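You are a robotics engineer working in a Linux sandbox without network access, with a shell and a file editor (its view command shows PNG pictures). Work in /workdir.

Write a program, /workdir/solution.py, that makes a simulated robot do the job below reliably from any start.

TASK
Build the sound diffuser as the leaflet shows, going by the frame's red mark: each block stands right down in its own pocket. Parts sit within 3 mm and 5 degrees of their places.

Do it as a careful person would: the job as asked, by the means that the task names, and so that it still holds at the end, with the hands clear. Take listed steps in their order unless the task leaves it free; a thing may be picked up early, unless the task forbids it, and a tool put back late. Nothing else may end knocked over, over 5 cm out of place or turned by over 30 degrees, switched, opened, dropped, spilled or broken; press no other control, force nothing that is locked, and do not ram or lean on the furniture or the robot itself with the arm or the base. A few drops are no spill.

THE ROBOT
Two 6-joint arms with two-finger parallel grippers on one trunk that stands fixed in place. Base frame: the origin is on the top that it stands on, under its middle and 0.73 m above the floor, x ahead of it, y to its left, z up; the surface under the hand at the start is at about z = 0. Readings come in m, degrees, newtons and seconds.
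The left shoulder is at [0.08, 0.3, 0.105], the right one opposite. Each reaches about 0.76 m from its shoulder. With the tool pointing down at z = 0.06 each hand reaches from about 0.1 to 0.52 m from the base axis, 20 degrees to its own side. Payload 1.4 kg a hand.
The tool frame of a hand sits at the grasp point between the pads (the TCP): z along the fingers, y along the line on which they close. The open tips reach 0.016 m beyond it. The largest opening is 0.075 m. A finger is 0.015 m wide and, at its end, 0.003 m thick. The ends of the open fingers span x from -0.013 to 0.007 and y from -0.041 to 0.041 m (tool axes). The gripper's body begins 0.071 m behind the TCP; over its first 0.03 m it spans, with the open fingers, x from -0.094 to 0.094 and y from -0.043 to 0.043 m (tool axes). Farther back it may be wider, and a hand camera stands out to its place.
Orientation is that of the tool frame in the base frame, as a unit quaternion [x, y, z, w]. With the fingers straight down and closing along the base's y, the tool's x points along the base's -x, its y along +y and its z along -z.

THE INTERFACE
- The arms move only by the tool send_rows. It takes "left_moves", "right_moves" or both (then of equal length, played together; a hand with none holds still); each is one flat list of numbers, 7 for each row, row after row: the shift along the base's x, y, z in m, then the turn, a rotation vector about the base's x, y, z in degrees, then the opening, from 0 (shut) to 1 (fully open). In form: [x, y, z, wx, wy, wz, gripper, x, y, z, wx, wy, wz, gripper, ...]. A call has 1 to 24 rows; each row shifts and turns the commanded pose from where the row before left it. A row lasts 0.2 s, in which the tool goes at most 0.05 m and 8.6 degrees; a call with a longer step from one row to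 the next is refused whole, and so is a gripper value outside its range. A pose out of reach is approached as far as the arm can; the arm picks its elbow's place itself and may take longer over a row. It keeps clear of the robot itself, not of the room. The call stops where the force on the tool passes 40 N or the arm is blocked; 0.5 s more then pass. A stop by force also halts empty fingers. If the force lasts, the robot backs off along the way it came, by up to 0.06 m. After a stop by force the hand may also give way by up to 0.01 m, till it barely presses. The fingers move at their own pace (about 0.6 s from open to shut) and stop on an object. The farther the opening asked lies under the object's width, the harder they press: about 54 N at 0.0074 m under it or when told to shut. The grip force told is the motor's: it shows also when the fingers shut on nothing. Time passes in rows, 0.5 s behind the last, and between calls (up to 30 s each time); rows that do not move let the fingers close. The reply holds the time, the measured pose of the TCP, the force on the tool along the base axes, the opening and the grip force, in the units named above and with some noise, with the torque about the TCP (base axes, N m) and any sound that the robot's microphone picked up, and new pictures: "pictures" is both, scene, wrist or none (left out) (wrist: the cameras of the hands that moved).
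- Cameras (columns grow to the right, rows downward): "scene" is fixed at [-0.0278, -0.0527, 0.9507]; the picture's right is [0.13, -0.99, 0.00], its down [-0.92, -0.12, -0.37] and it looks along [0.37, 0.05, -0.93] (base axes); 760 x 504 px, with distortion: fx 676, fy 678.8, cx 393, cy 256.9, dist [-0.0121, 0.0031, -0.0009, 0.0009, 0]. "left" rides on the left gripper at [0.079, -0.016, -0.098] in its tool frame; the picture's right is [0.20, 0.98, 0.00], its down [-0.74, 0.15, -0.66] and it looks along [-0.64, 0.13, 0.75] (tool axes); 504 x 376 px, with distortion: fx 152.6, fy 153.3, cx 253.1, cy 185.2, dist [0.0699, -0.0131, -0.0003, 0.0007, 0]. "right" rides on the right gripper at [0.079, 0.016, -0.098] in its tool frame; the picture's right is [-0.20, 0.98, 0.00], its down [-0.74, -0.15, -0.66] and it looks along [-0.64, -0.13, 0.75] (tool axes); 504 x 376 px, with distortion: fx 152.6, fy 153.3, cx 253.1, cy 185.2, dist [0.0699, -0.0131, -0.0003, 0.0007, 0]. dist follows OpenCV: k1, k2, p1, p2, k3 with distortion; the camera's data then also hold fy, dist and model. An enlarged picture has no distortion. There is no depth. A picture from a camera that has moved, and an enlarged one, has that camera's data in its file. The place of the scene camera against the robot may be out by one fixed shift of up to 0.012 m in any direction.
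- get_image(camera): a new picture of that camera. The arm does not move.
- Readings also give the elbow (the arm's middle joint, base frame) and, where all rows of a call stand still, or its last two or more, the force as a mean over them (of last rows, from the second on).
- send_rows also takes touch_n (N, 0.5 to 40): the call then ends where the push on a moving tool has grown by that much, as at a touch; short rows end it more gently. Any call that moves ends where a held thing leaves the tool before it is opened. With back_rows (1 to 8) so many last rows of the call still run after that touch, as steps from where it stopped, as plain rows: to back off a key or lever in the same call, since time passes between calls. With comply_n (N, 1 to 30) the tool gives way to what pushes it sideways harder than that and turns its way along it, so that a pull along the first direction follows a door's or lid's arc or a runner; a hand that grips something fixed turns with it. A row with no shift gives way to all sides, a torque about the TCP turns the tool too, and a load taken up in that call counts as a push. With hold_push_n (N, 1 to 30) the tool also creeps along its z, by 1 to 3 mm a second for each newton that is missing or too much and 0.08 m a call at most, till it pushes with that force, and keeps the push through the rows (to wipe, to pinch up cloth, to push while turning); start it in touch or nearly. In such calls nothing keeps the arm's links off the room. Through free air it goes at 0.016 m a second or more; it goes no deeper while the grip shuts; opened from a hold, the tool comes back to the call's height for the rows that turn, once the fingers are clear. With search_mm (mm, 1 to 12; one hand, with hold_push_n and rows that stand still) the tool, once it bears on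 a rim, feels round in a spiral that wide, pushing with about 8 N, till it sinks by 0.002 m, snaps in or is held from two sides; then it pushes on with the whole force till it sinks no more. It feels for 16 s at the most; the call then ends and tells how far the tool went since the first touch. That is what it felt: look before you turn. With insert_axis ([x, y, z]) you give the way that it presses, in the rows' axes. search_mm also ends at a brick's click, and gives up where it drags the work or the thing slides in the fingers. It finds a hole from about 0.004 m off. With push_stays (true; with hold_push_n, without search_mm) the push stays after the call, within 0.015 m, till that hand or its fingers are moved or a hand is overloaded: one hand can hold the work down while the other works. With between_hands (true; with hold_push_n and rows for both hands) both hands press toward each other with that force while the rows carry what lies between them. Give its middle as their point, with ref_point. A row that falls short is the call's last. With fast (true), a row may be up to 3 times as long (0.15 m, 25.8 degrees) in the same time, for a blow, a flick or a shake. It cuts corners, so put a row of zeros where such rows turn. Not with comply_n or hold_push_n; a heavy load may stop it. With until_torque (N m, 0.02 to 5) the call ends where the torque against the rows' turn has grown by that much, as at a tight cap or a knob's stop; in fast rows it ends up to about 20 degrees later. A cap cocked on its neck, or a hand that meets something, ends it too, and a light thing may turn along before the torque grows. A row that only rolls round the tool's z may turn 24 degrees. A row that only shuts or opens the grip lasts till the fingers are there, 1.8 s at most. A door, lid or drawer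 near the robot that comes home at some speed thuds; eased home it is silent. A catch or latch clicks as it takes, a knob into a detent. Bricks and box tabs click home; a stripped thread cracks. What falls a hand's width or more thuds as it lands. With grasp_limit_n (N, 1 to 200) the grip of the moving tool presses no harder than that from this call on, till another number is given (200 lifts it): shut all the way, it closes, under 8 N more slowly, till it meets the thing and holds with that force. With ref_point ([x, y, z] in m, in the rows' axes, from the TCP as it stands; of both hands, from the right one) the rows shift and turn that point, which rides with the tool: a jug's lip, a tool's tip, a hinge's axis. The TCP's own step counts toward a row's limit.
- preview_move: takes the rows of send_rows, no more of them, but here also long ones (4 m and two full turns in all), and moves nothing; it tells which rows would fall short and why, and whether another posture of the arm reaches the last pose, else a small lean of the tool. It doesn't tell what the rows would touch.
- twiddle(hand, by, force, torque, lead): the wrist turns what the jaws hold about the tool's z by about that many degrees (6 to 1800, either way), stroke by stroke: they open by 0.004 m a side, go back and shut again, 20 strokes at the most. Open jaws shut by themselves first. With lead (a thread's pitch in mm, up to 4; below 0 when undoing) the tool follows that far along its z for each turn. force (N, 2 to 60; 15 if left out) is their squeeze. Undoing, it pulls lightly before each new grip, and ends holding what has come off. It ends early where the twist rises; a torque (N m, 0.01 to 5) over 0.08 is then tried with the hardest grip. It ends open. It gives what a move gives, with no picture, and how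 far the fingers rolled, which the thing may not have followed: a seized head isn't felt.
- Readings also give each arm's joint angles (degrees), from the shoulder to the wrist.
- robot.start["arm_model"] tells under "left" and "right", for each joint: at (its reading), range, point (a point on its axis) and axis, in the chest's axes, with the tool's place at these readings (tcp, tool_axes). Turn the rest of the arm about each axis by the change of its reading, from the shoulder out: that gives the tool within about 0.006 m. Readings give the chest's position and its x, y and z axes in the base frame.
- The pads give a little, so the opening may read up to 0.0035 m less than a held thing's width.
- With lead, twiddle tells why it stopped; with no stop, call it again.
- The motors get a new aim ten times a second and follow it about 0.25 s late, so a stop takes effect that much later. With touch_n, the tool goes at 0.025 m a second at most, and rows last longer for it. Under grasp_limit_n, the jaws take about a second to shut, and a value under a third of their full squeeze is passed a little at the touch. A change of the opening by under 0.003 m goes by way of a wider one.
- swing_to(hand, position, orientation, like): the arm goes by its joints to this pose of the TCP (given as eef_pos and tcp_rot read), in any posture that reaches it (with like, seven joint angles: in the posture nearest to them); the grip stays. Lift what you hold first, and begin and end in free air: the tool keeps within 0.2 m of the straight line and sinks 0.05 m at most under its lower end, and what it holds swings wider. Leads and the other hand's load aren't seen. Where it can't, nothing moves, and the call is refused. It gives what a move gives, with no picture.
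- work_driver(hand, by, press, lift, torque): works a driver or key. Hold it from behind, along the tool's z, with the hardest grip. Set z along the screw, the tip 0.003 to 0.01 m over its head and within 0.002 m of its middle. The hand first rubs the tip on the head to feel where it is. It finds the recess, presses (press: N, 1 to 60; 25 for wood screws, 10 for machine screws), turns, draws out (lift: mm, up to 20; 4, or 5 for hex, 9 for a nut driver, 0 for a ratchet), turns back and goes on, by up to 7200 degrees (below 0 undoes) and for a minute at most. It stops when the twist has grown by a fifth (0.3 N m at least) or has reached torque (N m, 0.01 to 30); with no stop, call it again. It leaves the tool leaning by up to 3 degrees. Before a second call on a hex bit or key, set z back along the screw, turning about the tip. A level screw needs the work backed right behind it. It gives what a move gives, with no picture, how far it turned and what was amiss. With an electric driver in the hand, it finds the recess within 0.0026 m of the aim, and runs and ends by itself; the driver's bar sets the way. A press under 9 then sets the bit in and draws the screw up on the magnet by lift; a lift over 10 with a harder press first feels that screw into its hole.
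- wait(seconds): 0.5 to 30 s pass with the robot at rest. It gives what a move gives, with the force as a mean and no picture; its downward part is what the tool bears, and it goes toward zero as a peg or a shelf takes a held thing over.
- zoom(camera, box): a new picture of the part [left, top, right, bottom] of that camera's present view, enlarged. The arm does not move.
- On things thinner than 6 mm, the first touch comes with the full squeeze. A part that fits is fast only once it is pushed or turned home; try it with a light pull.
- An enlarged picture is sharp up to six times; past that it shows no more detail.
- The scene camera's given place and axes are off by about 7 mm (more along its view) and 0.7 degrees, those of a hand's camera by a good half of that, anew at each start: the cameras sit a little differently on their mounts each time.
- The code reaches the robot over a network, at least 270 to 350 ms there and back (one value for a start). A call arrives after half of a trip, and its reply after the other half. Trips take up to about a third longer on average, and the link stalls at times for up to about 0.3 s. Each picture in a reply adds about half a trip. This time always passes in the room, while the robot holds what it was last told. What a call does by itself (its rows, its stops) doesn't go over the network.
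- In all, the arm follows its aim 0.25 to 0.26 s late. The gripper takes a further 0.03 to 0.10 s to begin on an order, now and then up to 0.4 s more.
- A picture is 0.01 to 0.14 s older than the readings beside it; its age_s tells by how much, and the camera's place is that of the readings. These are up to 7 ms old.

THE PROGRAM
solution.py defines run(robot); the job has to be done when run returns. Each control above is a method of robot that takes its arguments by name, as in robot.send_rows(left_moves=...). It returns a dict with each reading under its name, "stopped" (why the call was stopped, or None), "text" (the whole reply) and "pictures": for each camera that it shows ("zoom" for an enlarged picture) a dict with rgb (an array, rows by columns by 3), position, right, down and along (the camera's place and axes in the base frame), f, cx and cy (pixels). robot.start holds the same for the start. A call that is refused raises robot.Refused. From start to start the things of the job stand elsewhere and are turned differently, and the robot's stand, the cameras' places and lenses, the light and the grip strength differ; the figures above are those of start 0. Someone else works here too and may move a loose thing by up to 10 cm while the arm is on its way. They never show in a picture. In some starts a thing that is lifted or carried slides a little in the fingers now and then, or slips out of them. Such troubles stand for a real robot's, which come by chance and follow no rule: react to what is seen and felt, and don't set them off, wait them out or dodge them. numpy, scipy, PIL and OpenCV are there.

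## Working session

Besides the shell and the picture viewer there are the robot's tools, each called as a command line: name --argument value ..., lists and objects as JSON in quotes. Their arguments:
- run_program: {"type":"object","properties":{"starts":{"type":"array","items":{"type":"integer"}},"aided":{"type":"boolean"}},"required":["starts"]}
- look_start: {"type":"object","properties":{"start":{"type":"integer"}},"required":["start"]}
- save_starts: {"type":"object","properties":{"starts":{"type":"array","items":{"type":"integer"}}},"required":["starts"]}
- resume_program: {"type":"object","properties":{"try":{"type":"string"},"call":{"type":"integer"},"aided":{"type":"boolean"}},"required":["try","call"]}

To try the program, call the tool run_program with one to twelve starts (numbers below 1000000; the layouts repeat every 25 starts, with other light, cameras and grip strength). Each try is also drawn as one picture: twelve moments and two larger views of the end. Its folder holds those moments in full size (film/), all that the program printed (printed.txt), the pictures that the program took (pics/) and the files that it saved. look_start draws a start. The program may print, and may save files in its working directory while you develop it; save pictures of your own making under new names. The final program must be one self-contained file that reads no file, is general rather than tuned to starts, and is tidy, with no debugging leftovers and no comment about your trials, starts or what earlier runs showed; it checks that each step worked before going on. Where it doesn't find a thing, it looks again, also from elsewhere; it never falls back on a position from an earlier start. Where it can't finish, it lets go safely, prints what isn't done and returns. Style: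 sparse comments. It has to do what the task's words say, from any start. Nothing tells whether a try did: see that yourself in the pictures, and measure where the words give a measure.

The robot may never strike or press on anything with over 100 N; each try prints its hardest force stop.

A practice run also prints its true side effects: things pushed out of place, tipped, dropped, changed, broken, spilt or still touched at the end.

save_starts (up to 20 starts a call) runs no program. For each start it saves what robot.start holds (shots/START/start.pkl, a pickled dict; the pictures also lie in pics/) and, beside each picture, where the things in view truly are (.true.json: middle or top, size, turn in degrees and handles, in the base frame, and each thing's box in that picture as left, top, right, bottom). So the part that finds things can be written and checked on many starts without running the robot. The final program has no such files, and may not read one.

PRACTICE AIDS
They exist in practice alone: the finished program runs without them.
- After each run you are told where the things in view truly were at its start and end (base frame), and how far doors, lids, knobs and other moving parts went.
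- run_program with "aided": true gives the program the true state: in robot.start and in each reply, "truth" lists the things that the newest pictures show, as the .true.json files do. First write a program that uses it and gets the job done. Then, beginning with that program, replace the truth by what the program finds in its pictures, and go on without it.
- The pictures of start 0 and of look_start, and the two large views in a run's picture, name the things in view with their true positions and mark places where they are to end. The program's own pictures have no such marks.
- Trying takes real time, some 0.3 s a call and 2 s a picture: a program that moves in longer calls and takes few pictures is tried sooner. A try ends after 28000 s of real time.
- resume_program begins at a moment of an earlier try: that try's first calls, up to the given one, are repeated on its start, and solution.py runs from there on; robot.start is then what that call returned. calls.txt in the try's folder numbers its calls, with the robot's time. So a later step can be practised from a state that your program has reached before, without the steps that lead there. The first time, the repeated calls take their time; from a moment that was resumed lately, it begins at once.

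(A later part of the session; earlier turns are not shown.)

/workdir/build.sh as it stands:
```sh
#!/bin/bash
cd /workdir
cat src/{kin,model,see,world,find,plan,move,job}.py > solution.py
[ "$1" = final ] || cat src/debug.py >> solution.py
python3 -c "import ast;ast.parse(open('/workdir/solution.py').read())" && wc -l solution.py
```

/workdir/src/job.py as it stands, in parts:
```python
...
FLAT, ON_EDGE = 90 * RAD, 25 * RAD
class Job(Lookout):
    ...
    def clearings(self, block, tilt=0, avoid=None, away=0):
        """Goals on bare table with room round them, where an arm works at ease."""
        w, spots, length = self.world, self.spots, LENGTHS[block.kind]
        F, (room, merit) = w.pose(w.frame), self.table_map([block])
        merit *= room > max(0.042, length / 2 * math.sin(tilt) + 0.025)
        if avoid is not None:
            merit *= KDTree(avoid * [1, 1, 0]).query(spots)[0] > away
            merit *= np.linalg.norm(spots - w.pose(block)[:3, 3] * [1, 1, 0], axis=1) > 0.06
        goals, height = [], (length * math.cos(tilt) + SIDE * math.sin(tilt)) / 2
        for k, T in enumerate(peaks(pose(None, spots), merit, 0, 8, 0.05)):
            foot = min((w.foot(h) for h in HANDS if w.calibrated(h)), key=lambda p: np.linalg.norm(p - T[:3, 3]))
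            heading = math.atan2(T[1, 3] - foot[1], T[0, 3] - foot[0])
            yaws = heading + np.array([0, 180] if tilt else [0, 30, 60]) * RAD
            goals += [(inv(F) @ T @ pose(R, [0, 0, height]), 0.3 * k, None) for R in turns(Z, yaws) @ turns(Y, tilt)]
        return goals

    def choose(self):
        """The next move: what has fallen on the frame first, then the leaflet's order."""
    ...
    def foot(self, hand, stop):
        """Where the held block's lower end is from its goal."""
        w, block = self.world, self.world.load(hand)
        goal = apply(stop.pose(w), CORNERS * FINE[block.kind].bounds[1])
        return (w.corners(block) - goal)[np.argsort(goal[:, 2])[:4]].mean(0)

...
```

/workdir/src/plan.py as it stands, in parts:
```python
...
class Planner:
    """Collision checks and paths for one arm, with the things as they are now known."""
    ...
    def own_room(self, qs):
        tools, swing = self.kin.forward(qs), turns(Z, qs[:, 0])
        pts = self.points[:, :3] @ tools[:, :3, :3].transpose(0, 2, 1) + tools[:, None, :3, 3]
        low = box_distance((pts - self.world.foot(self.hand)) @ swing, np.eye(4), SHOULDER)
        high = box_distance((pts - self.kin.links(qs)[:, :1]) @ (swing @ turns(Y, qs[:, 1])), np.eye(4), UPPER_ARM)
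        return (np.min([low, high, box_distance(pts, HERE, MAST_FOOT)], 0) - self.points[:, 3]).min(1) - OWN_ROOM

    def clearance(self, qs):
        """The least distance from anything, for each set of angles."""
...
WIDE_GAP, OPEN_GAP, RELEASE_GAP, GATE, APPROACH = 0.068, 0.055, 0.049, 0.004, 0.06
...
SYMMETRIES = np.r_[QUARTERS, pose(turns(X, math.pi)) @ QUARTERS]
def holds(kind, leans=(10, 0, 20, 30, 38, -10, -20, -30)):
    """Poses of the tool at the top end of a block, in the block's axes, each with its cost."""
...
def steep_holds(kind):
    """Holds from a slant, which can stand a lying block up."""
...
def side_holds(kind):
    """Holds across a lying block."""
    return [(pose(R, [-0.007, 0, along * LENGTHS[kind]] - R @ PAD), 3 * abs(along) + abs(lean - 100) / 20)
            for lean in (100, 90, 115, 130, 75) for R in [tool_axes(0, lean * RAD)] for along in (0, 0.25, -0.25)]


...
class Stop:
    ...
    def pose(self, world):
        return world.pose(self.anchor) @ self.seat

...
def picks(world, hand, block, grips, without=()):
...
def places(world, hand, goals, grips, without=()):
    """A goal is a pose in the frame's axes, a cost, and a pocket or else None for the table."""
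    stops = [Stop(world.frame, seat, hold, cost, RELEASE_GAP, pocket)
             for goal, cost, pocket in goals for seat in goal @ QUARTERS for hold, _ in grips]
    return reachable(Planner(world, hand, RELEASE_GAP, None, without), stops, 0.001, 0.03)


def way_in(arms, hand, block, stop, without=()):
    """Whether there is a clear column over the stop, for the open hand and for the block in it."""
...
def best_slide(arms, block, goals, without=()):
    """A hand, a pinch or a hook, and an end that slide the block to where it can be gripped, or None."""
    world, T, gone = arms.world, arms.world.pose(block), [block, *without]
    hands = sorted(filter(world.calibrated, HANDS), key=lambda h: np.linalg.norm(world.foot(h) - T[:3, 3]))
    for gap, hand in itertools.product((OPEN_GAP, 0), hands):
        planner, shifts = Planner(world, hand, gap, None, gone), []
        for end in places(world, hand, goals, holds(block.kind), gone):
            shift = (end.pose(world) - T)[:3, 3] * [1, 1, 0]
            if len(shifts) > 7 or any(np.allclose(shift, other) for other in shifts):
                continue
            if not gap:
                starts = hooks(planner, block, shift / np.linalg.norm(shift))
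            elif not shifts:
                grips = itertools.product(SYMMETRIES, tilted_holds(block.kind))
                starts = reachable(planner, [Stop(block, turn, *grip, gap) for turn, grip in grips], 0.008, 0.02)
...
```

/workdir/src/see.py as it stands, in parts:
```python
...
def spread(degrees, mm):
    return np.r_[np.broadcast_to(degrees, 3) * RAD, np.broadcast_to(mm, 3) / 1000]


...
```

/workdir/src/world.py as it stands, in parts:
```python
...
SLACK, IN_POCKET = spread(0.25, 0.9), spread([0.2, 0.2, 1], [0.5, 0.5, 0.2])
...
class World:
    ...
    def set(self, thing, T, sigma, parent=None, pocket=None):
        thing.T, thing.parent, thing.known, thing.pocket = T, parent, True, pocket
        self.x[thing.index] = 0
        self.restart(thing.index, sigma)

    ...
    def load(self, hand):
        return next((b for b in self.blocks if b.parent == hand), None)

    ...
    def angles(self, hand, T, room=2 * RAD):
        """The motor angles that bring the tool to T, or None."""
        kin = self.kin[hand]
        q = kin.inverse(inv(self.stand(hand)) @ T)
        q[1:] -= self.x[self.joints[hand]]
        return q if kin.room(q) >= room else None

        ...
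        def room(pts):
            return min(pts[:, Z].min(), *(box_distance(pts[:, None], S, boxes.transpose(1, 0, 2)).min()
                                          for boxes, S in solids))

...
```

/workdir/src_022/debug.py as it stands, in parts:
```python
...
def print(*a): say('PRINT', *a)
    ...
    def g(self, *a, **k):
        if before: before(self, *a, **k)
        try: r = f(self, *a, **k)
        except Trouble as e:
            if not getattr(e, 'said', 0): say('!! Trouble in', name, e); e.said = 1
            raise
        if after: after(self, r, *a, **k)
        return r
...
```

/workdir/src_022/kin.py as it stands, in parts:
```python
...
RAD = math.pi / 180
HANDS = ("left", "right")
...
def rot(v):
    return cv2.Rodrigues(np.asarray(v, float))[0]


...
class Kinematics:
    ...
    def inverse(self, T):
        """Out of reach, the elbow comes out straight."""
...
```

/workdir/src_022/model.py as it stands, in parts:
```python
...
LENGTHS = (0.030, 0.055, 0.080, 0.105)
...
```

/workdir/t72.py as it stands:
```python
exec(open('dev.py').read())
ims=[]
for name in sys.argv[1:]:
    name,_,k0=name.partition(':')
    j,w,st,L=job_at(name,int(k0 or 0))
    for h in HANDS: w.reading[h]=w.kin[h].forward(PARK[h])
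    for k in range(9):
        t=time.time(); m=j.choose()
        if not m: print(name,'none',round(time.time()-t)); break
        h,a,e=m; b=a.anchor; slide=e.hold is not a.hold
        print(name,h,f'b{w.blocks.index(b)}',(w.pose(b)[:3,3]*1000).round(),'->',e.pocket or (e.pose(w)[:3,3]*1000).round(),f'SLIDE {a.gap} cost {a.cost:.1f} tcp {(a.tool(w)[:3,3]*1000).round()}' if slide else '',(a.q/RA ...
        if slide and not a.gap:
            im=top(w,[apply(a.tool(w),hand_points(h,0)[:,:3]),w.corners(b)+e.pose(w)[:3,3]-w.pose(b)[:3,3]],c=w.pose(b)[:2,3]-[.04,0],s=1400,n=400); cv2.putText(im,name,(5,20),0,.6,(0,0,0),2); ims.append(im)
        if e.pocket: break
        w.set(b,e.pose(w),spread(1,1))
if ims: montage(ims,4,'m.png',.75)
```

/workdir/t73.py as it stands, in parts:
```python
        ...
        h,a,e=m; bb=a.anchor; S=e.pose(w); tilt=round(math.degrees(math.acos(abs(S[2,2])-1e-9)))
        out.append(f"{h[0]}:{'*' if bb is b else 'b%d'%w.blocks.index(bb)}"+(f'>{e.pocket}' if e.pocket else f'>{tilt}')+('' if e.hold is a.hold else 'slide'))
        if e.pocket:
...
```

View /workdir/m.png

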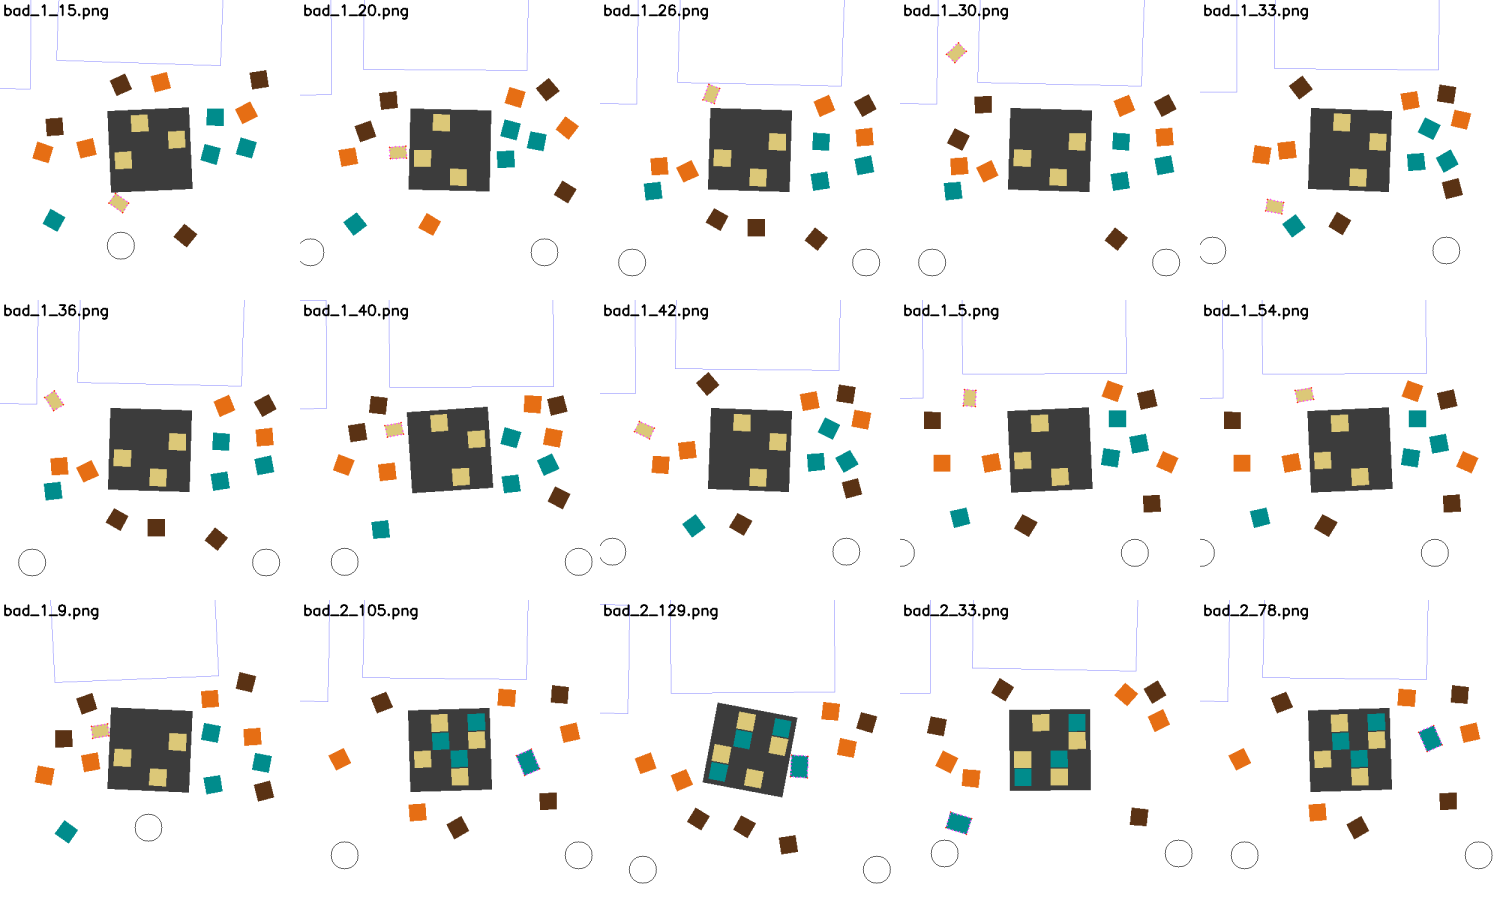

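```bash
cd /workdir && cat > t74.py <<'EOF'
exec(open('dev.py').read())
def get(f):
    name,w,spots,bare,i=pickle.load(open(f,'rb'))
    j=Job.__new__(Job); j.world=w; j.spots,j.bare=spots,bare
    class A:
        world=w
        def allows(s,h,c): return Planner(w,h,OPEN_GAP).own_room(np.array(c)).min()>0
        def q(s,h): return w.kin[h].inverse(w.reading[h])
    j.arms=A(); b=w.blocks[i]
    for o in w.blocks: o.failures=0
    return j,w,b
if __name__=='__main__':
  for f in sys.argv[1:]:
    j,w,b=get(f'bad_{f}.pkl'); others=[o for o in w.blocks if not o.pocket and o is not b]
    print(f,(w.pose(b)[:3,3]*1000).round())
    for nm,grips,tilt in (('side',side_holds(b.kind),FLAT),('steep',steep_holds(b.kind),ON_EDGE),('steep0',steep_holds(b.kind),0)):
        for h in filter(w.calibrated,HANDS):
            for wo in ((),others):
                P=picks(w,h,b,grips,wo); E=places(w,h,j.clearings(b,tilt),grips,[b,*wo])
                print('  ',nm,h,len(wo),'picks',len(P),sorted({[g[0] is s.hold for g in grips].index(True) for s in P}),'open',sum(way_in(j.arms,h,b,s,wo) for s in P),'| places',len(E),sorted({[g[0] is s.hold for g in grips].index(True) for s in E}))
EOF
python3 t74.py 1_9 1_20 1_5 2_105 2_129
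```

```text
1_9 [ 308. -177.   21.]
   side right 0 picks 0 [] open 0 | places 77 [0, 1, 2, 3, 4, 5, 6, 7, 8, 9, 10, 11, 12, 13, 14]
   side right 12 picks 0 [] open 0 | places 84 [0, 1, 2, 3, 4, 5, 6, 7, 8, 9, 10, 11, 12, 13, 14]
   steep right 0 picks 0 [] open 0 | places 100 [0, 1, 2, 3, 4, 5, 6, 7, 8, 9, 10, 11, 12, 13, 14, 15, 16, 17, 18, 19, 20, 21, 22, 23]
   steep right 12 picks 0 [] open 0 | places 122 [0, 1, 2, 3, 4, 5, 6, 7, 8, 9, 10, 11, 12, 13, 14, 15, 16, 17, 18, 19, 20, 21, 22, 23]
   steep0 right 0 picks 0 [] open 0 | places 91 [0, 1, 2, 15, 16, 17]
   steep0 right 12 picks 0 [] open 0 | places 186 [0, 1, 2, 15, 16, 17]
1_20 [316.  75.  21.]
   side left 0 picks 0 [] open 0 | places 63 [0, 1, 2, 3, 4, 5, 6, 7, 8, 9, 10, 11, 12, 13, 14]
   side left 12 picks 0 [] open 0 | places 74 [0, 1, 2, 3, 4, 5, 6, 7, 8, 9, 10, 11, 12, 13, 14]
   side right 0 picks 0 [] open 0 | places 71 [0, 1, 2, 3, 4, 5, 6, 7, 8, 9, 10, 11, 12, 13, 14]
   side right 12 picks 0 [] open 0 | places 78 [0, 1, 2, 3, 4, 5, 6, 7, 8, 9, 10, 11, 12, 13, 14]
   steep left 0 picks 0 [] open 0 | places 73 [0, 1, 2, 3, 4, 5, 6, 7, 8, 9, 10, 11, 12, 13, 14, 15, 16, 17, 18, 19, 20, 21]
   steep left 12 picks 0 [] open 0 | places 92 [0, 1, 2, 3, 4, 5, 6, 7, 8, 9, 10, 11, 12, 13, 14, 15, 16, 17, 18, 19, 20, 21]
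   steep right 0 picks 0 [] open 0 | places 77 [0, 1, 2, 3, 4, 5, 6, 7, 8, 9, 10, 11, 12, 13, 14, 15, 16, 17, 18, 19, 20, 21, 22, 23]
   steep right 12 picks 0 [] open 0 | places 102 [0, 1, 2, 3, 4, 5, 6, 7, 8, 9, 10, 11, 12, 13, 14, 15, 16, 17, 18, 19, 20, 21, 22, 23]
   steep0 left 0 picks 0 [] open 0 | places 73 [0, 1, 2, 15, 16, 17]
   steep0 left 12 picks 0 [] open 0 | places 138 [0, 1, 2, 15, 16, 17]
   steep0 right 0 picks 0 [] open 0 | places 84 [0, 1, 2, 15, 16, 17]
   steep0 right 12 picks 0 [] open 0 | places 144 [0, 1, 2, 15, 16, 17]
1_5 [457. 123.  21.]
   side left 0 picks 13 [0, 1, 2, 3, 4, 5, 6, 7, 8, 9, 10, 12, 14] open 13 | places 30 [0, 1, 2, 3, 4, 5, 6, 7, 8, 9, 10, 11]
   side left 12 picks 23 [0, 1, 2, 3, 4, 5, 6, 7, 8, 9, 10, 11, 12, 13, 14] open 23 | places 49 [0, 1, 2, 3, 4, 5, 6, 7, 8, 9, 10, 11, 12, 13, 14]
   side right 0 picks 2 [9, 10] open 2 | places 32 [0, 1, 2, 3, 4, 5, 6, 7, 8, 9, 10, 11, 12, 13, 14]
   side right 12 picks 2 [9, 10] open 2 | places 46 [0, 1, 2, 3, 4, 5, 6, 7, 8, 9, 10, 11, 12, 13, 14]
   steep left 0 picks 3 [21, 22, 23] open 3 | places 48 [0, 1, 2, 3, 4, 5, 6, 7, 8, 9, 10, 11, 12, 13, 14]
   steep left 12 picks 7 [14, 18, 19, 20, 21, 22, 23] open 7 | places 75 [0, 1, 2, 3, 4, 5, 6, 7, 8, 9, 10, 11, 12, 13, 14, 15, 16, 17, 18, 19, 20]
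   steep right 0 picks 2 [22, 23] open 2 | places 35 [0, 1, 2, 3, 4, 5, 6, 7, 8, 9, 10, 11, 12, 13, 14, 15, 16, 17, 18, 19, 20, 21]
   steep right 12 picks 2 [22, 23] open 2 | places 59 [0, 1, 2, 3, 4, 5, 6, 7, 8, 9, 10, 11, 12, 13, 14, 15, 16, 17, 18, 19, 20, 21, 22, 23]
   steep0 left 0 picks 3 [21, 22, 23] open 3 | places 45 [0, 1, 2, 15, 16, 17]
   steep0 left 12 picks 7 [14, 18, 19, 20, 21, 22, 23] open 7 | places 104 [0, 1, 2, 15, 16, 17]
   steep0 right 0 picks 2 [22, 23] open 2 | places 65 [0, 1, 2, 15, 16, 17]
   steep0 right 12 picks 2 [22, 23] open 2 | places 139 [0, 1, 2, 15, 16, 17]
2_105 [ 297. -169.   21.]
   side left 0 picks 0 [] open 0 | places 55 [0, 1, 2, 3, 4, 5, 6, 7, 8, 9, 10, 11, 12, 13, 14]
   side left 8 picks 0 [] open 0 | places 62 [0, 1, 2, 3, 4, 5, 6, 7, 8, 9, 10, 11, 12, 13, 14]
   side right 0 picks 6 [3, 4, 5, 12, 13, 14] open 6 | places 49 [0, 1, 2, 3, 4, 5, 6, 7, 8, 9, 10, 11, 12, 13, 14]
   side right 8 picks 15 [0, 1, 2, 3, 4, 5, 6, 7, 8, 9, 10, 11, 12, 13, 14] open 15 | places 84 [0, 1, 2, 3, 4, 5, 6, 7, 8, 9, 10, 11, 12, 13, 14]
   steep left 0 picks 0 [] open 0 | places 123 [0, 1, 2, 3, 4, 5, 6, 7, 8, 9, 10, 11, 12, 13, 14, 15, 16, 17, 18, 19, 20, 21, 22, 23]
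   steep left 8 picks 0 [] open 0 | places 155 [0, 1, 2, 3, 4, 5, 6, 7, 8, 9, 10, 11, 12, 13, 14, 15, 16, 17, 18, 19, 20, 21, 22, 23]
   steep right 0 picks 3 [12, 13, 14] open 3 | places 99 [0, 1, 2, 3, 4, 5, 6, 7, 8, 9, 10, 11, 12, 13, 14, 15, 16, 17, 18, 19, 20]
   steep right 8 picks 12 [12, 13, 14, 15, 16, 17, 18, 19, 20, 21, 22, 23] open 12 | places 185 [0, 1, 2, 3, 4, 5, 6, 7, 8, 9, 10, 11, 12, 13, 14, 15, 16, 17, 18, 19, 20, 21]
   steep0 left 0 picks 0 [] open 0 | places 217 [0, 1, 2, 3, 4, 5, 6, 7, 8, 15, 16, 17, 18, 19, 20, 21, 22, 23]
   steep0 left 8 picks 0 [] open 0 | places 388 [0, 1, 2, 3, 4, 5, 6, 7, 8, 15, 16, 17, 18, 19, 20, 21, 22, 23]
   steep0 right 0 picks 3 [12, 13, 14] open 3 | places 197 [0, 1, 2, 3, 4, 5, 6, 7, 8, 15, 16, 17, 18, 19, 20, 21, 22, 23]
   steep0 right 8 picks 12 [12, 13, 14, 15, 16, 17, 18, 19, 20, 21, 22, 23] open 12 | places 423 [0, 1, 2, 3, 4, 5, 6, 7, 8, 15, 16, 17, 18, 19, 20, 21, 22, 23]
2_129 [ 325. -101.   21.]
   side left 0 picks 0 [] open 0 | places 24 [0, 1, 2, 3, 4, 5, 6, 7, 8, 9, 10, 11, 13, 14]
   side left 8 picks 0 [] open 0 | places 29 [0, 1, 2, 3, 4, 5, 6, 7, 8, 9, 10, 11, 13, 14]
   side right 0 picks 0 [] open 0 | places 78 [0, 1, 2, 3, 4, 5, 6, 7, 8, 9, 10, 11, 12, 13, 14]
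   side right 8 picks 0 [] open 0 | places 89 [0, 1, 2, 3, 4, 5, 6, 7, 8, 9, 10, 11, 12, 13, 14]
   steep left 0 picks 0 [] open 0 | places 113 [0, 1, 2, 3, 4, 5, 6, 7, 8, 9, 10, 11, 12, 13, 14, 15, 16, 17, 18, 19, 20, 21, 22, 23]
   steep left 8 picks 0 [] open 0 | places 147 [0, 1, 2, 3, 4, 5, 6, 7, 8, 9, 10, 11, 12, 13, 14, 15, 16, 17, 18, 19, 20, 21, 22, 23]
   steep right 0 picks 0 [] open 0 | places 130 [0, 1, 2, 3, 4, 5, 6, 7, 8, 9, 10, 11, 12, 13, 14, 15, 16, 17, 18, 19, 20, 21, 22, 23]
   steep right 8 picks 0 [] open 0 | places 174 [0, 1, 2, 3, 4, 5, 6, 7, 8, 9, 10, 11, 12, 13, 14, 15, 16, 17, 18, 19, 20, 21, 22, 23]
   steep0 left 0 picks 0 [] open 0 | places 206 [0, 1, 2, 3, 4, 5, 6, 7, 8, 15, 16, 17, 18, 19, 20, 21, 22, 23]
   steep0 left 8 picks 0 [] open 0 | places 298 [0, 1, 2, 3, 4, 5, 6, 7, 8, 15, 16, 17, 18, 19, 20, 21, 22, 23]
   steep0 right 0 picks 0 [] open 0 | places 297 [0, 1, 2, 3, 4, 5, 6, 7, 8, 15, 16, 17, 18, 19, 20, 21, 22, 23]
   steep0 right 8 picks 0 [] open 0 | places 462 [0, 1, 2, 3, 4, 5, 6, 7, 8, 15, 16, 17, 18, 19, 20, 21, 22, 23]
```

```bash
cd /workdir && cat > t75.py <<'EOF'
__name__='x'
exec(open('t74.py').read())
for f in sys.argv[1:]:
    j,w,b=get(f'bad_{f}.pkl'); others=[o for o in w.blocks if not o.pocket and o is not b]
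    for h in filter(w.calibrated,HANDS):
        pl=Planner(w,h,OPEN_GAP,None,[b,*others])
        for i,(g,c) in enumerate(side_holds(b.kind)):
            for S in SYMMETRIES:
                T=w.pose(b)@S@g
                if T[2,2]<-.3:
                    q=w.angles(h,T,-9)
                    if q is not None and i<6: print(f,h,i,(q/RAD).round(),round(pl.kin.room(q)/RAD),pl.clearance([q]).round(4),pl.own_room(q[None]).round(3))
EOF
python3 t75.py 1_9 2_129
```

```text
1_9 right 0 [ 26.   4. 120.  42.   4.  13.] 46 [-0.007] [0.104]
1_9 right 0 [  27.    6.  118.   62.   -3. -166.] -48 [-0.007] [0.137]
1_9 right 1 [ 25.   6. 118.  42.   3.  12.] 46 [-0.006] [0.11]
1_9 right 1 [  27.    5.  120.   61.   -3. -166.] -48 [-0.007] [0.13]
1_9 right 2 [ 26.   3. 122.  42.   4.  13.] 46 [-0.009] [0.099]
1_9 right 2 [  26.    8.  116.   62.   -3. -167.] -49 [-0.005] [0.144]
1_9 right 3 [ 24.  13. 110.  53.   1.  11.] 35 [-0.007] [0.109]
1_9 right 3 [  29.   -2.  128.   51.    0. -164.] -46 [-0.006] [0.125]
1_9 right 4 [ 24.  15. 109.  53.   1.  11.] 35 [-0.006] [0.113]
1_9 right 4 [  30.   -4.  129.   51.    0. -163.] -45 [-0.008] [0.117]
1_9 right 5 [ 25.  12. 112.  52.   1.  12.] 36 [-0.009] [0.104]
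1_9 right 5 [  29.   -1.  126.   51.    1. -164.] -46 [-0.005] [0.133]
2_129 left 0 [-55.  51.  51.  72.  -7. -54.] 16 [-0.004] [0.181]
2_129 left 0 [-57.  53.  47.  86.   9. 125.] -7 [-0.004] [0.172]
2_129 left 1 [-54.  54.  45.  74.  -7. -52.] 14 [-0.006] [0.192]
2_129 left 1 [-58.  50.  53.  83.   9. 124.] -6 [-0.003] [0.18]
2_129 left 2 [-56.  48.  56.  70.  -7. -55.] 18 [-0.002] [0.169]
2_129 left 2 [-55.  56.  41.  89.   9. 126.] -8 [-0.006] [0.162]
2_129 left 3 [-52.  64.  27.  89.   1. -51.] -1 [-0.004] [0.16]
2_129 left 3 [-60.  44.  63.  72.   1. 121.] -3 [-0.004] [0.186]
2_129 left 4 [-51.  71.  14.  95.   1. -50.] -12 [-0.009] [0.145]
2_129 left 4 [-61.  42.  66.  71.   1. 120.] -2 [-0.003] [0.173]
2_129 left 5 [-54.  58.  38.  84.   1. -52.] 4 [-0.002] [0.175]
2_129 left 5 [-58.  47.  59.  74.   1. 123.] -5 [-0.006] [0.196]
2_129 right 0 [ 36.  14. 108.  48.   3.  41.] 40 [-0.004] [0.166]
2_129 right 0 [  38.   16.  106.   63.  -10. -137.] -19 [-0.004] [0.164]
2_129 right 1 [ 34.  17. 105.  48.   3.  40.] 40 [-0.006] [0.179]
2_129 right 1 [  39.   14.  109.   63.  -10. -136.] -18 [-0.003] [0.157]
2_129 right 2 [ 37.  12. 111.  47.   3.  43.] 41 [-0.002] [0.154]
2_129 right 2 [  36.   18.  103.   64.  -10. -139.] -21 [-0.006] [0.17]
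2_129 right 3 [33. 22. 99. 57. -3. 38.] 31 [-0.004] [0.174]
2_129 right 3 [  41.    9.  115.   53.   -3. -133.] -15 [-0.004] [0.163]
2_129 right 4 [31. 24. 96. 58. -3. 37.] 30 [-0.005] [0.176]
2_129 right 4 [  43.    7.  117.   53.   -3. -131.] -13 [-0.003] [0.155]
2_129 right 5 [ 34.  19. 102.  56.  -3.  40.] 32 [-0.002] [0.172]
2_129 right 5 [  40.   11.  112.   54.   -3. -135.] -17 [-0.006] [0.172]
```

```bash
cd /workdir && python3 - <<'EOF'
p='src/job.py'; s=open(p).read()
s=s.replace("np.array([0, 180] if tilt else [0, 30, 60]) * RAD","np.array([90, 270, 0, 180] if tilt else [0, 30, 60]) * RAD")
open(p,'w').write(s)
p='src/plan.py'; s=open(p).read()
s=s.replace("for end in places(world, hand, goals, holds(block.kind), gone):","for end in places(world, hand, goals, (holds if abs(T[Z, Z]) > 0.9 else side_holds)(block.kind), gone):")
open(p,'w').write(s)
EOF
cat > t76.py <<'EOF'
__name__='x'
exec(open('t74.py').read())
for f in sys.argv[1:]:
    j,w,b=get(f); out=[]; t0=time.time(); p=w.pose(b)[:3,3]
    for k in range(7):
        m=j.choose()
        if not m: out.append('NONE'); break
        h,a,e=m; bb=a.anchor; S=e.pose(w); tilt=round(math.degrees(math.acos(abs(S[2,2])-1e-9)))
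        out.append(f"{h[0]}:{'*' if bb is b else 'b%d'%w.blocks.index(bb)}"+(f'>{e.pocket}' if e.pocket else f'>{tilt}@{(S[:2,3]*1000).round()}')+('' if e.hold is a.hold else 'slide')+(f'h{(math.atan2(S[1,2],S[0,2])-math.atan2(*(S[:2,3]-w.foot(h)[:2])[::-1]))/RAD%180:.0f}' if tilt>5 else ''))
        if e.pocket:
            w.set(bb,e.seat,IN_POCKET,w.frame,e.pocket)
            if bb is b: break
        else:
            if 5<tilt<50:
                z=S[:3,2]*np.sign(S[2,2]); ax=np.cross(z,[0,0,1]); R=rot(ax/np.linalg.norm(ax)*math.acos(z[2]))@S[:3,:3]; S=pose(R,[*(S[:2,3]-z[:2]*.012),LENGTHS[bb.kind]/2])
            w.set(bb,S,spread(1,1))
    print('OK ' if b.pocket else 'BAD',f,b.kind,(p*1000).round()[:2],' '.join(out),round(time.time()-t0),'s',flush=True)
EOF
pkill -f t73.py; python3 t76.py bad_*.pkl
```

```text
OK  bad_1_15.pkl 0 [ 169. -294.] r:*>90@[ 170. -214.]slideh108 r:*>25@[ 190. -574.]h90 r:*>(3, 2) 2 s
OK  bad_1_20.pkl 0 [316.  75.] l:*>90@[190.  93.]slideh61 r:*>0@[290. 113.] r:*>(1, 3) 2 s
OK  bad_1_26.pkl 0 [492.  96.] l:*>25@[ 50. 101.]h90 l:*>(0, 1) 1 s
BAD bad_1_30.pkl 0 [598. 237.] r:b11>0@[150. -19.] l:b10>0@[170.  81.] NONE 15 s
OK  bad_1_33.pkl 0 [174. 140.] l:*>90@[210. 132.]h0 r:*>25@[ 130. -148.]h90 r:*>(2, 0) 1 s
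OK  bad_1_36.pkl 0 [475. 243.] l:*>90@[410. 181.]h90 l:*>25@[410. 181.]h90 l:*>(0, 1) 1 s
OK  bad_1_40.pkl 0 [398. 173.] l:*>90@[350. 183.]slideh34 l:*>90@[150. -17.]h146 r:*>0@[150. 103.] l:*>(2, 0) 2 s
OK  bad_1_42.pkl 0 [371. 218.] l:*>90@[ 130. -150.]h56 l:*>0@[410. 130.] l:*>(2, 0) 1 s
OK  bad_1_5.pkl 0 [457. 123.] l:*>25@[ 130. -140.]h57 r:*>(1, 3) 1 s
OK  bad_1_54.pkl 0 [465.  34.] r:*>25@[ 130. -140.]h90 r:*>(1, 3) 1 s
OK  bad_1_55.pkl 0 [448. 158.] l:*>90@[ 130. -150.]h56 l:*>0@[410. 130.] l:*>(2, 0) 1 s
BAD bad_1_57.pkl 0 [527. 173.] NONE 0 s
OK  bad_1_58.pkl 0 [548. 267.] l:b11>0@[170.  33.] l:*>90@[450. 273.]slideh175 l:*>0@[370. 253.] l:*>(2, 0) 20 s
OK  bad_1_61.pkl 0 [338. 154.] l:b11>0@[150. -11.] r:*>90@[270. 189.]slideh121 l:*>0@[150. 109.] l:*>(0, 1) 12 s
OK  bad_1_65.pkl 0 [  33. -156.] r:*>90@[  30. -142.]h90 r:*>25@[ 330. -402.]h0 r:*>(3, 2) 1 s
OK  bad_1_68.pkl 0 [553. 292.] l:b15>0@[170.  33.] l:b13>0@[190. 153.] l:*>90@[430. 253.]slideh87 l:*>25@[390. 213.]h90 l:*>(2, 0) 18 s
BAD bad_1_75.pkl 0 [ 320. -174.] NONE 0 s
OK  bad_1_83.pkl 0 [298.  72.] l:*>90@[210. 132.]h90 r:*>0@[ 130. -148.] r:*>(2, 0) 1 s
OK  bad_1_84.pkl 0 [474. 142.] l:b15>0@[170.  39.] l:*>90@[410. 199.]slideh163 l:*>90@[190. 159.]h0 r:*>25@[ 350. -341.]h180 r:*>(3, 2) 14 s
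BAD bad_1_87.pkl 0 [586. 214.] r:b7>0@[150. -19.] r:b11>0@[ 370. -199.] l:b8>0@[170. 101.] NONE 17 s
OK  bad_1_9.pkl 0 [ 308. -177.] r:b13>0@[  50. -603.] r:*>90@[ 350. -143.]slideh160 r:*>90@[90. -3.]h0 r:*>0@[  70. -503.] r:*>(0, 1) 20 s
OK  bad_1_93.pkl 0 [343. 130.] l:b9>0@[150.  14.] l:*>90@[290. 154.]slideh12 l:*>0@[ 70. -66.] l:*>(2, 0) 22 s
OK  bad_1_95.pkl 0 [369. 207.] l:*>90@[50. 98.]h90 r:*>25@[ 330. -402.]h0 r:*>(2, 0) 1 s
BAD bad_2_105.pkl 1 [ 297. -169.] r:*>90@[ 330. -171.]h0 r:*>90@[ 330. -171.]h0 r:*>90@[ 330. -171.]h0 r:*>90@[ 330. -171.]h0 r:*>90@[ 330. -171.]h0 r:*>90@[ 330. -171.]h0 r:*>90@[ 330. -171.]h0 1 s
OK  bad_2_129.pkl 1 [ 325. -101.] r:*>90@[ 270. -101.]slideh133 r:*>90@[ 310. -141.]h90 l:*>0@[ 310. -141.] r:*>(1, 1) 3 s
OK  bad_2_33.pkl 1 [137. 265.] r:*>90@[110. 211.]slideh168 r:*>90@[130.  11.]h26 l:*>0@[70. 11.] l:*>(1, 1) 5 s
OK  bad_2_78.pkl 1 [ 359. -176.] r:*>90@[ 330. -171.]h90 r:*>0@[ 330. -171.] r:*>(3, 0) 1 s
```

```bash
cd /workdir && python3 - <<'EOF'
p='src/job.py'; s=open(p).read()
s=s.replace("""            merit *= KDTree(avoid * [1, 1, 0]).query(spots)[0] > away
            merit""","""            merit *= KDTree(avoid * [1, 1, 0]).query(spots)[0] > away
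        if avoid is not None or tilt == FLAT:
            merit""")
open(p,'w').write(s)
EOF
python3 t76.py bad_2_105.pkl bad_1_75.pkl; python3 t75.py 1_75 | head -12; timeout 400 python3 t72.py 020_start87 022_start102:1 022_start102:2 019_start62 019_start69 023_start136 023_start171
```

```text
OK  bad_2_105.pkl 1 [ 297. -169.] r:*>90@[ 370. -171.]h0 r:*>90@[ 310. -151.]h90 l:*>0@[ 290. -211.] r:*>(3, 0) 1 s
BAD bad_1_75.pkl 0 [ 320. -174.] NONE 0 s
1_75 right 0 [  26.    9.  115.   62.    0. -183.] -65 [-0.003] [0.155]
1_75 right 0 [ 26.   7. 117.  42.   1.  -3.] 46 [-0.005] [0.104]
1_75 right 1 [  26.    7.  117.   62.    0. -183.] -65 [-0.006] [0.149]
1_75 right 1 [ 26.   9. 115.  42.   1.  -3.] 46 [-0.002] [0.111]
1_75 right 2 [  26.   10.  113.   63.    0. -183.] -65 [-0.001] [0.161]
1_75 right 2 [ 26.   5. 119.  42.   1.  -3.] 46 [-0.008] [0.098]
1_75 right 3 [  26.   -0.  125.   51.    1. -183.] -65 [-0.003] [0.145]
1_75 right 3 [ 26.  16. 107.  53.   1.  -3.] 35 [-0.005] [0.108]
1_75 right 4 [  26.   -2.  127.   51.    1. -183.] -65 [-0.006] [0.138]
1_75 right 4 [ 26.  18. 105.  54.   1.  -3.] 34 [-0.002] [0.113]
1_75 right 5 [  26.    2.  124.   51.    1. -183.] -65 [-0.002] [0.153]
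1_75 right 5 [ 26.  15. 109.  53.   1.  -3.] 35 [-0.008] [0.103]
020_start87 right b1 [ 59. -79.  15.] -> (3, 2)  [ 89. -20. 141.  38.  -7. -10.] z [-0.08  0.33 -0.94] room [0.003] 0.1 s
022_start102 left b8 [254. 318.  40.] -> [110.   1.  40.]  [  4. -20. 131.  56.  -3. -10.] z [ 0.17  0.05 -0.98] room [0.035] 10.5 s
022_start102 left b4 [156. 376.  27.] -> [190. 341.  27.] SLIDE 0.055 cost 0.5 tcp [157. 378.  52.] [-11. -11. 144.  70. -19.  69.] z [-0.37  0.38 -0.85] room [0.015] 0.7 s
022_start102 left b4 [190. 341.  27.] -> (3, 0)  [ 20. -33. 143.  65. -11. -79.] z [-0.04  0.17 -0.98] room [0.019] 0.2 s
022_start102 left b4 [164. 338.  28.] -> [170. 281.  28.] SLIDE 0.055 cost 1.3 tcp [166. 329.  56.] [-26. -21. 143.  70. -11.  54.] z [-0.16  0.28 -0.95] room [0.011] 0.9 s
022_start102 left b4 [170. 281.  28.] -> (3, 0)  [-38. -25. 143.  66.  -7.  42.] z [-0.04  0.17 -0.98] room [0.011] 0.1 s
019_start62 right b4 [ 152. -294.   28.] -> [ 190. -263.   28.] SLIDE 0.055 cost 0.6 tcp [ 156. -303.   51.] [-28.  -8. 137.  74.  -3.  54.] z [-0.36  0.23 -0.9 ] room [0.017] 0.7 s
019_start62 right b4 [ 190. -263.   28.] -> (1, 1)  [ 11. -32. 142.  67.   8.  91.] z [ 0.04 -0.17 -0.98] room [0.028] 0.2 s
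019_start69 left b4 [154. 304.  28.] -> [190. 263.  28.] SLIDE 0.055 cost 1.1 tcp [158. 294.  52.] [-38.  -2. 137.  75.  -8.  47.] z [-0.33  0.41 -0.85] room [0.014] 0.7 s
019_start69 left b4 [190. 263.  28.] -> (0, 3)  [-21. -44. 148.  57. -10. -28.] z [ 0.34  0.05 -0.94] room [0.011] 0.2 s
023_start136 left b13 [399. 219.  53.] -> [130. -20.  52.]  [-14.  17.  90.  63.  -2. -14.] z [ 0.17 -0.   -0.98] room [0.085] 10.2 s
023_start136 left b0 [569. 192.  15.] -> [450. 160.  15.] SLIDE 0 cost 0.5 tcp [594. 198.  38.] [-18.  34.  94.   2. -25. -18.] z [ 0.78  0.21 -0.59] room [0.011] 0.7 s
023_start136 left b0 [450. 160.  15.] -> (1, 3)  [-14.  22. 100.  38.  24.  49.] z [ 0.19 -0.46 -0.87] room [0.017] 0.2 s
023_start171 left b15 [453. 163.  53.] -> [130. -28.  53.]  [-20.  33.  68.  76.   8.  49.] z [ 0.05 -0.17 -0.98] room [0.05] 15.1 s
023_start171 left b1 [527. 197.  15.] -> [410. 212.  15.] SLIDE 0 cost 0.0 tcp [554. 192.  39.] [-18.  27. 103.   7. -12.  19.] z [ 0.72 -0.02 -0.69] room [0.016] 3.6 s
023_start171 left b1 [410. 212.  15.] -> (2, 0)  [-12.  31.  88.  64.   0. -22.] z [ 0.  0. -1.] room [0.015] 0.2 s
```

```bash
cd /workdir && ./build.sh && rm -f bad_*
```

```text
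2111 solution.py
```

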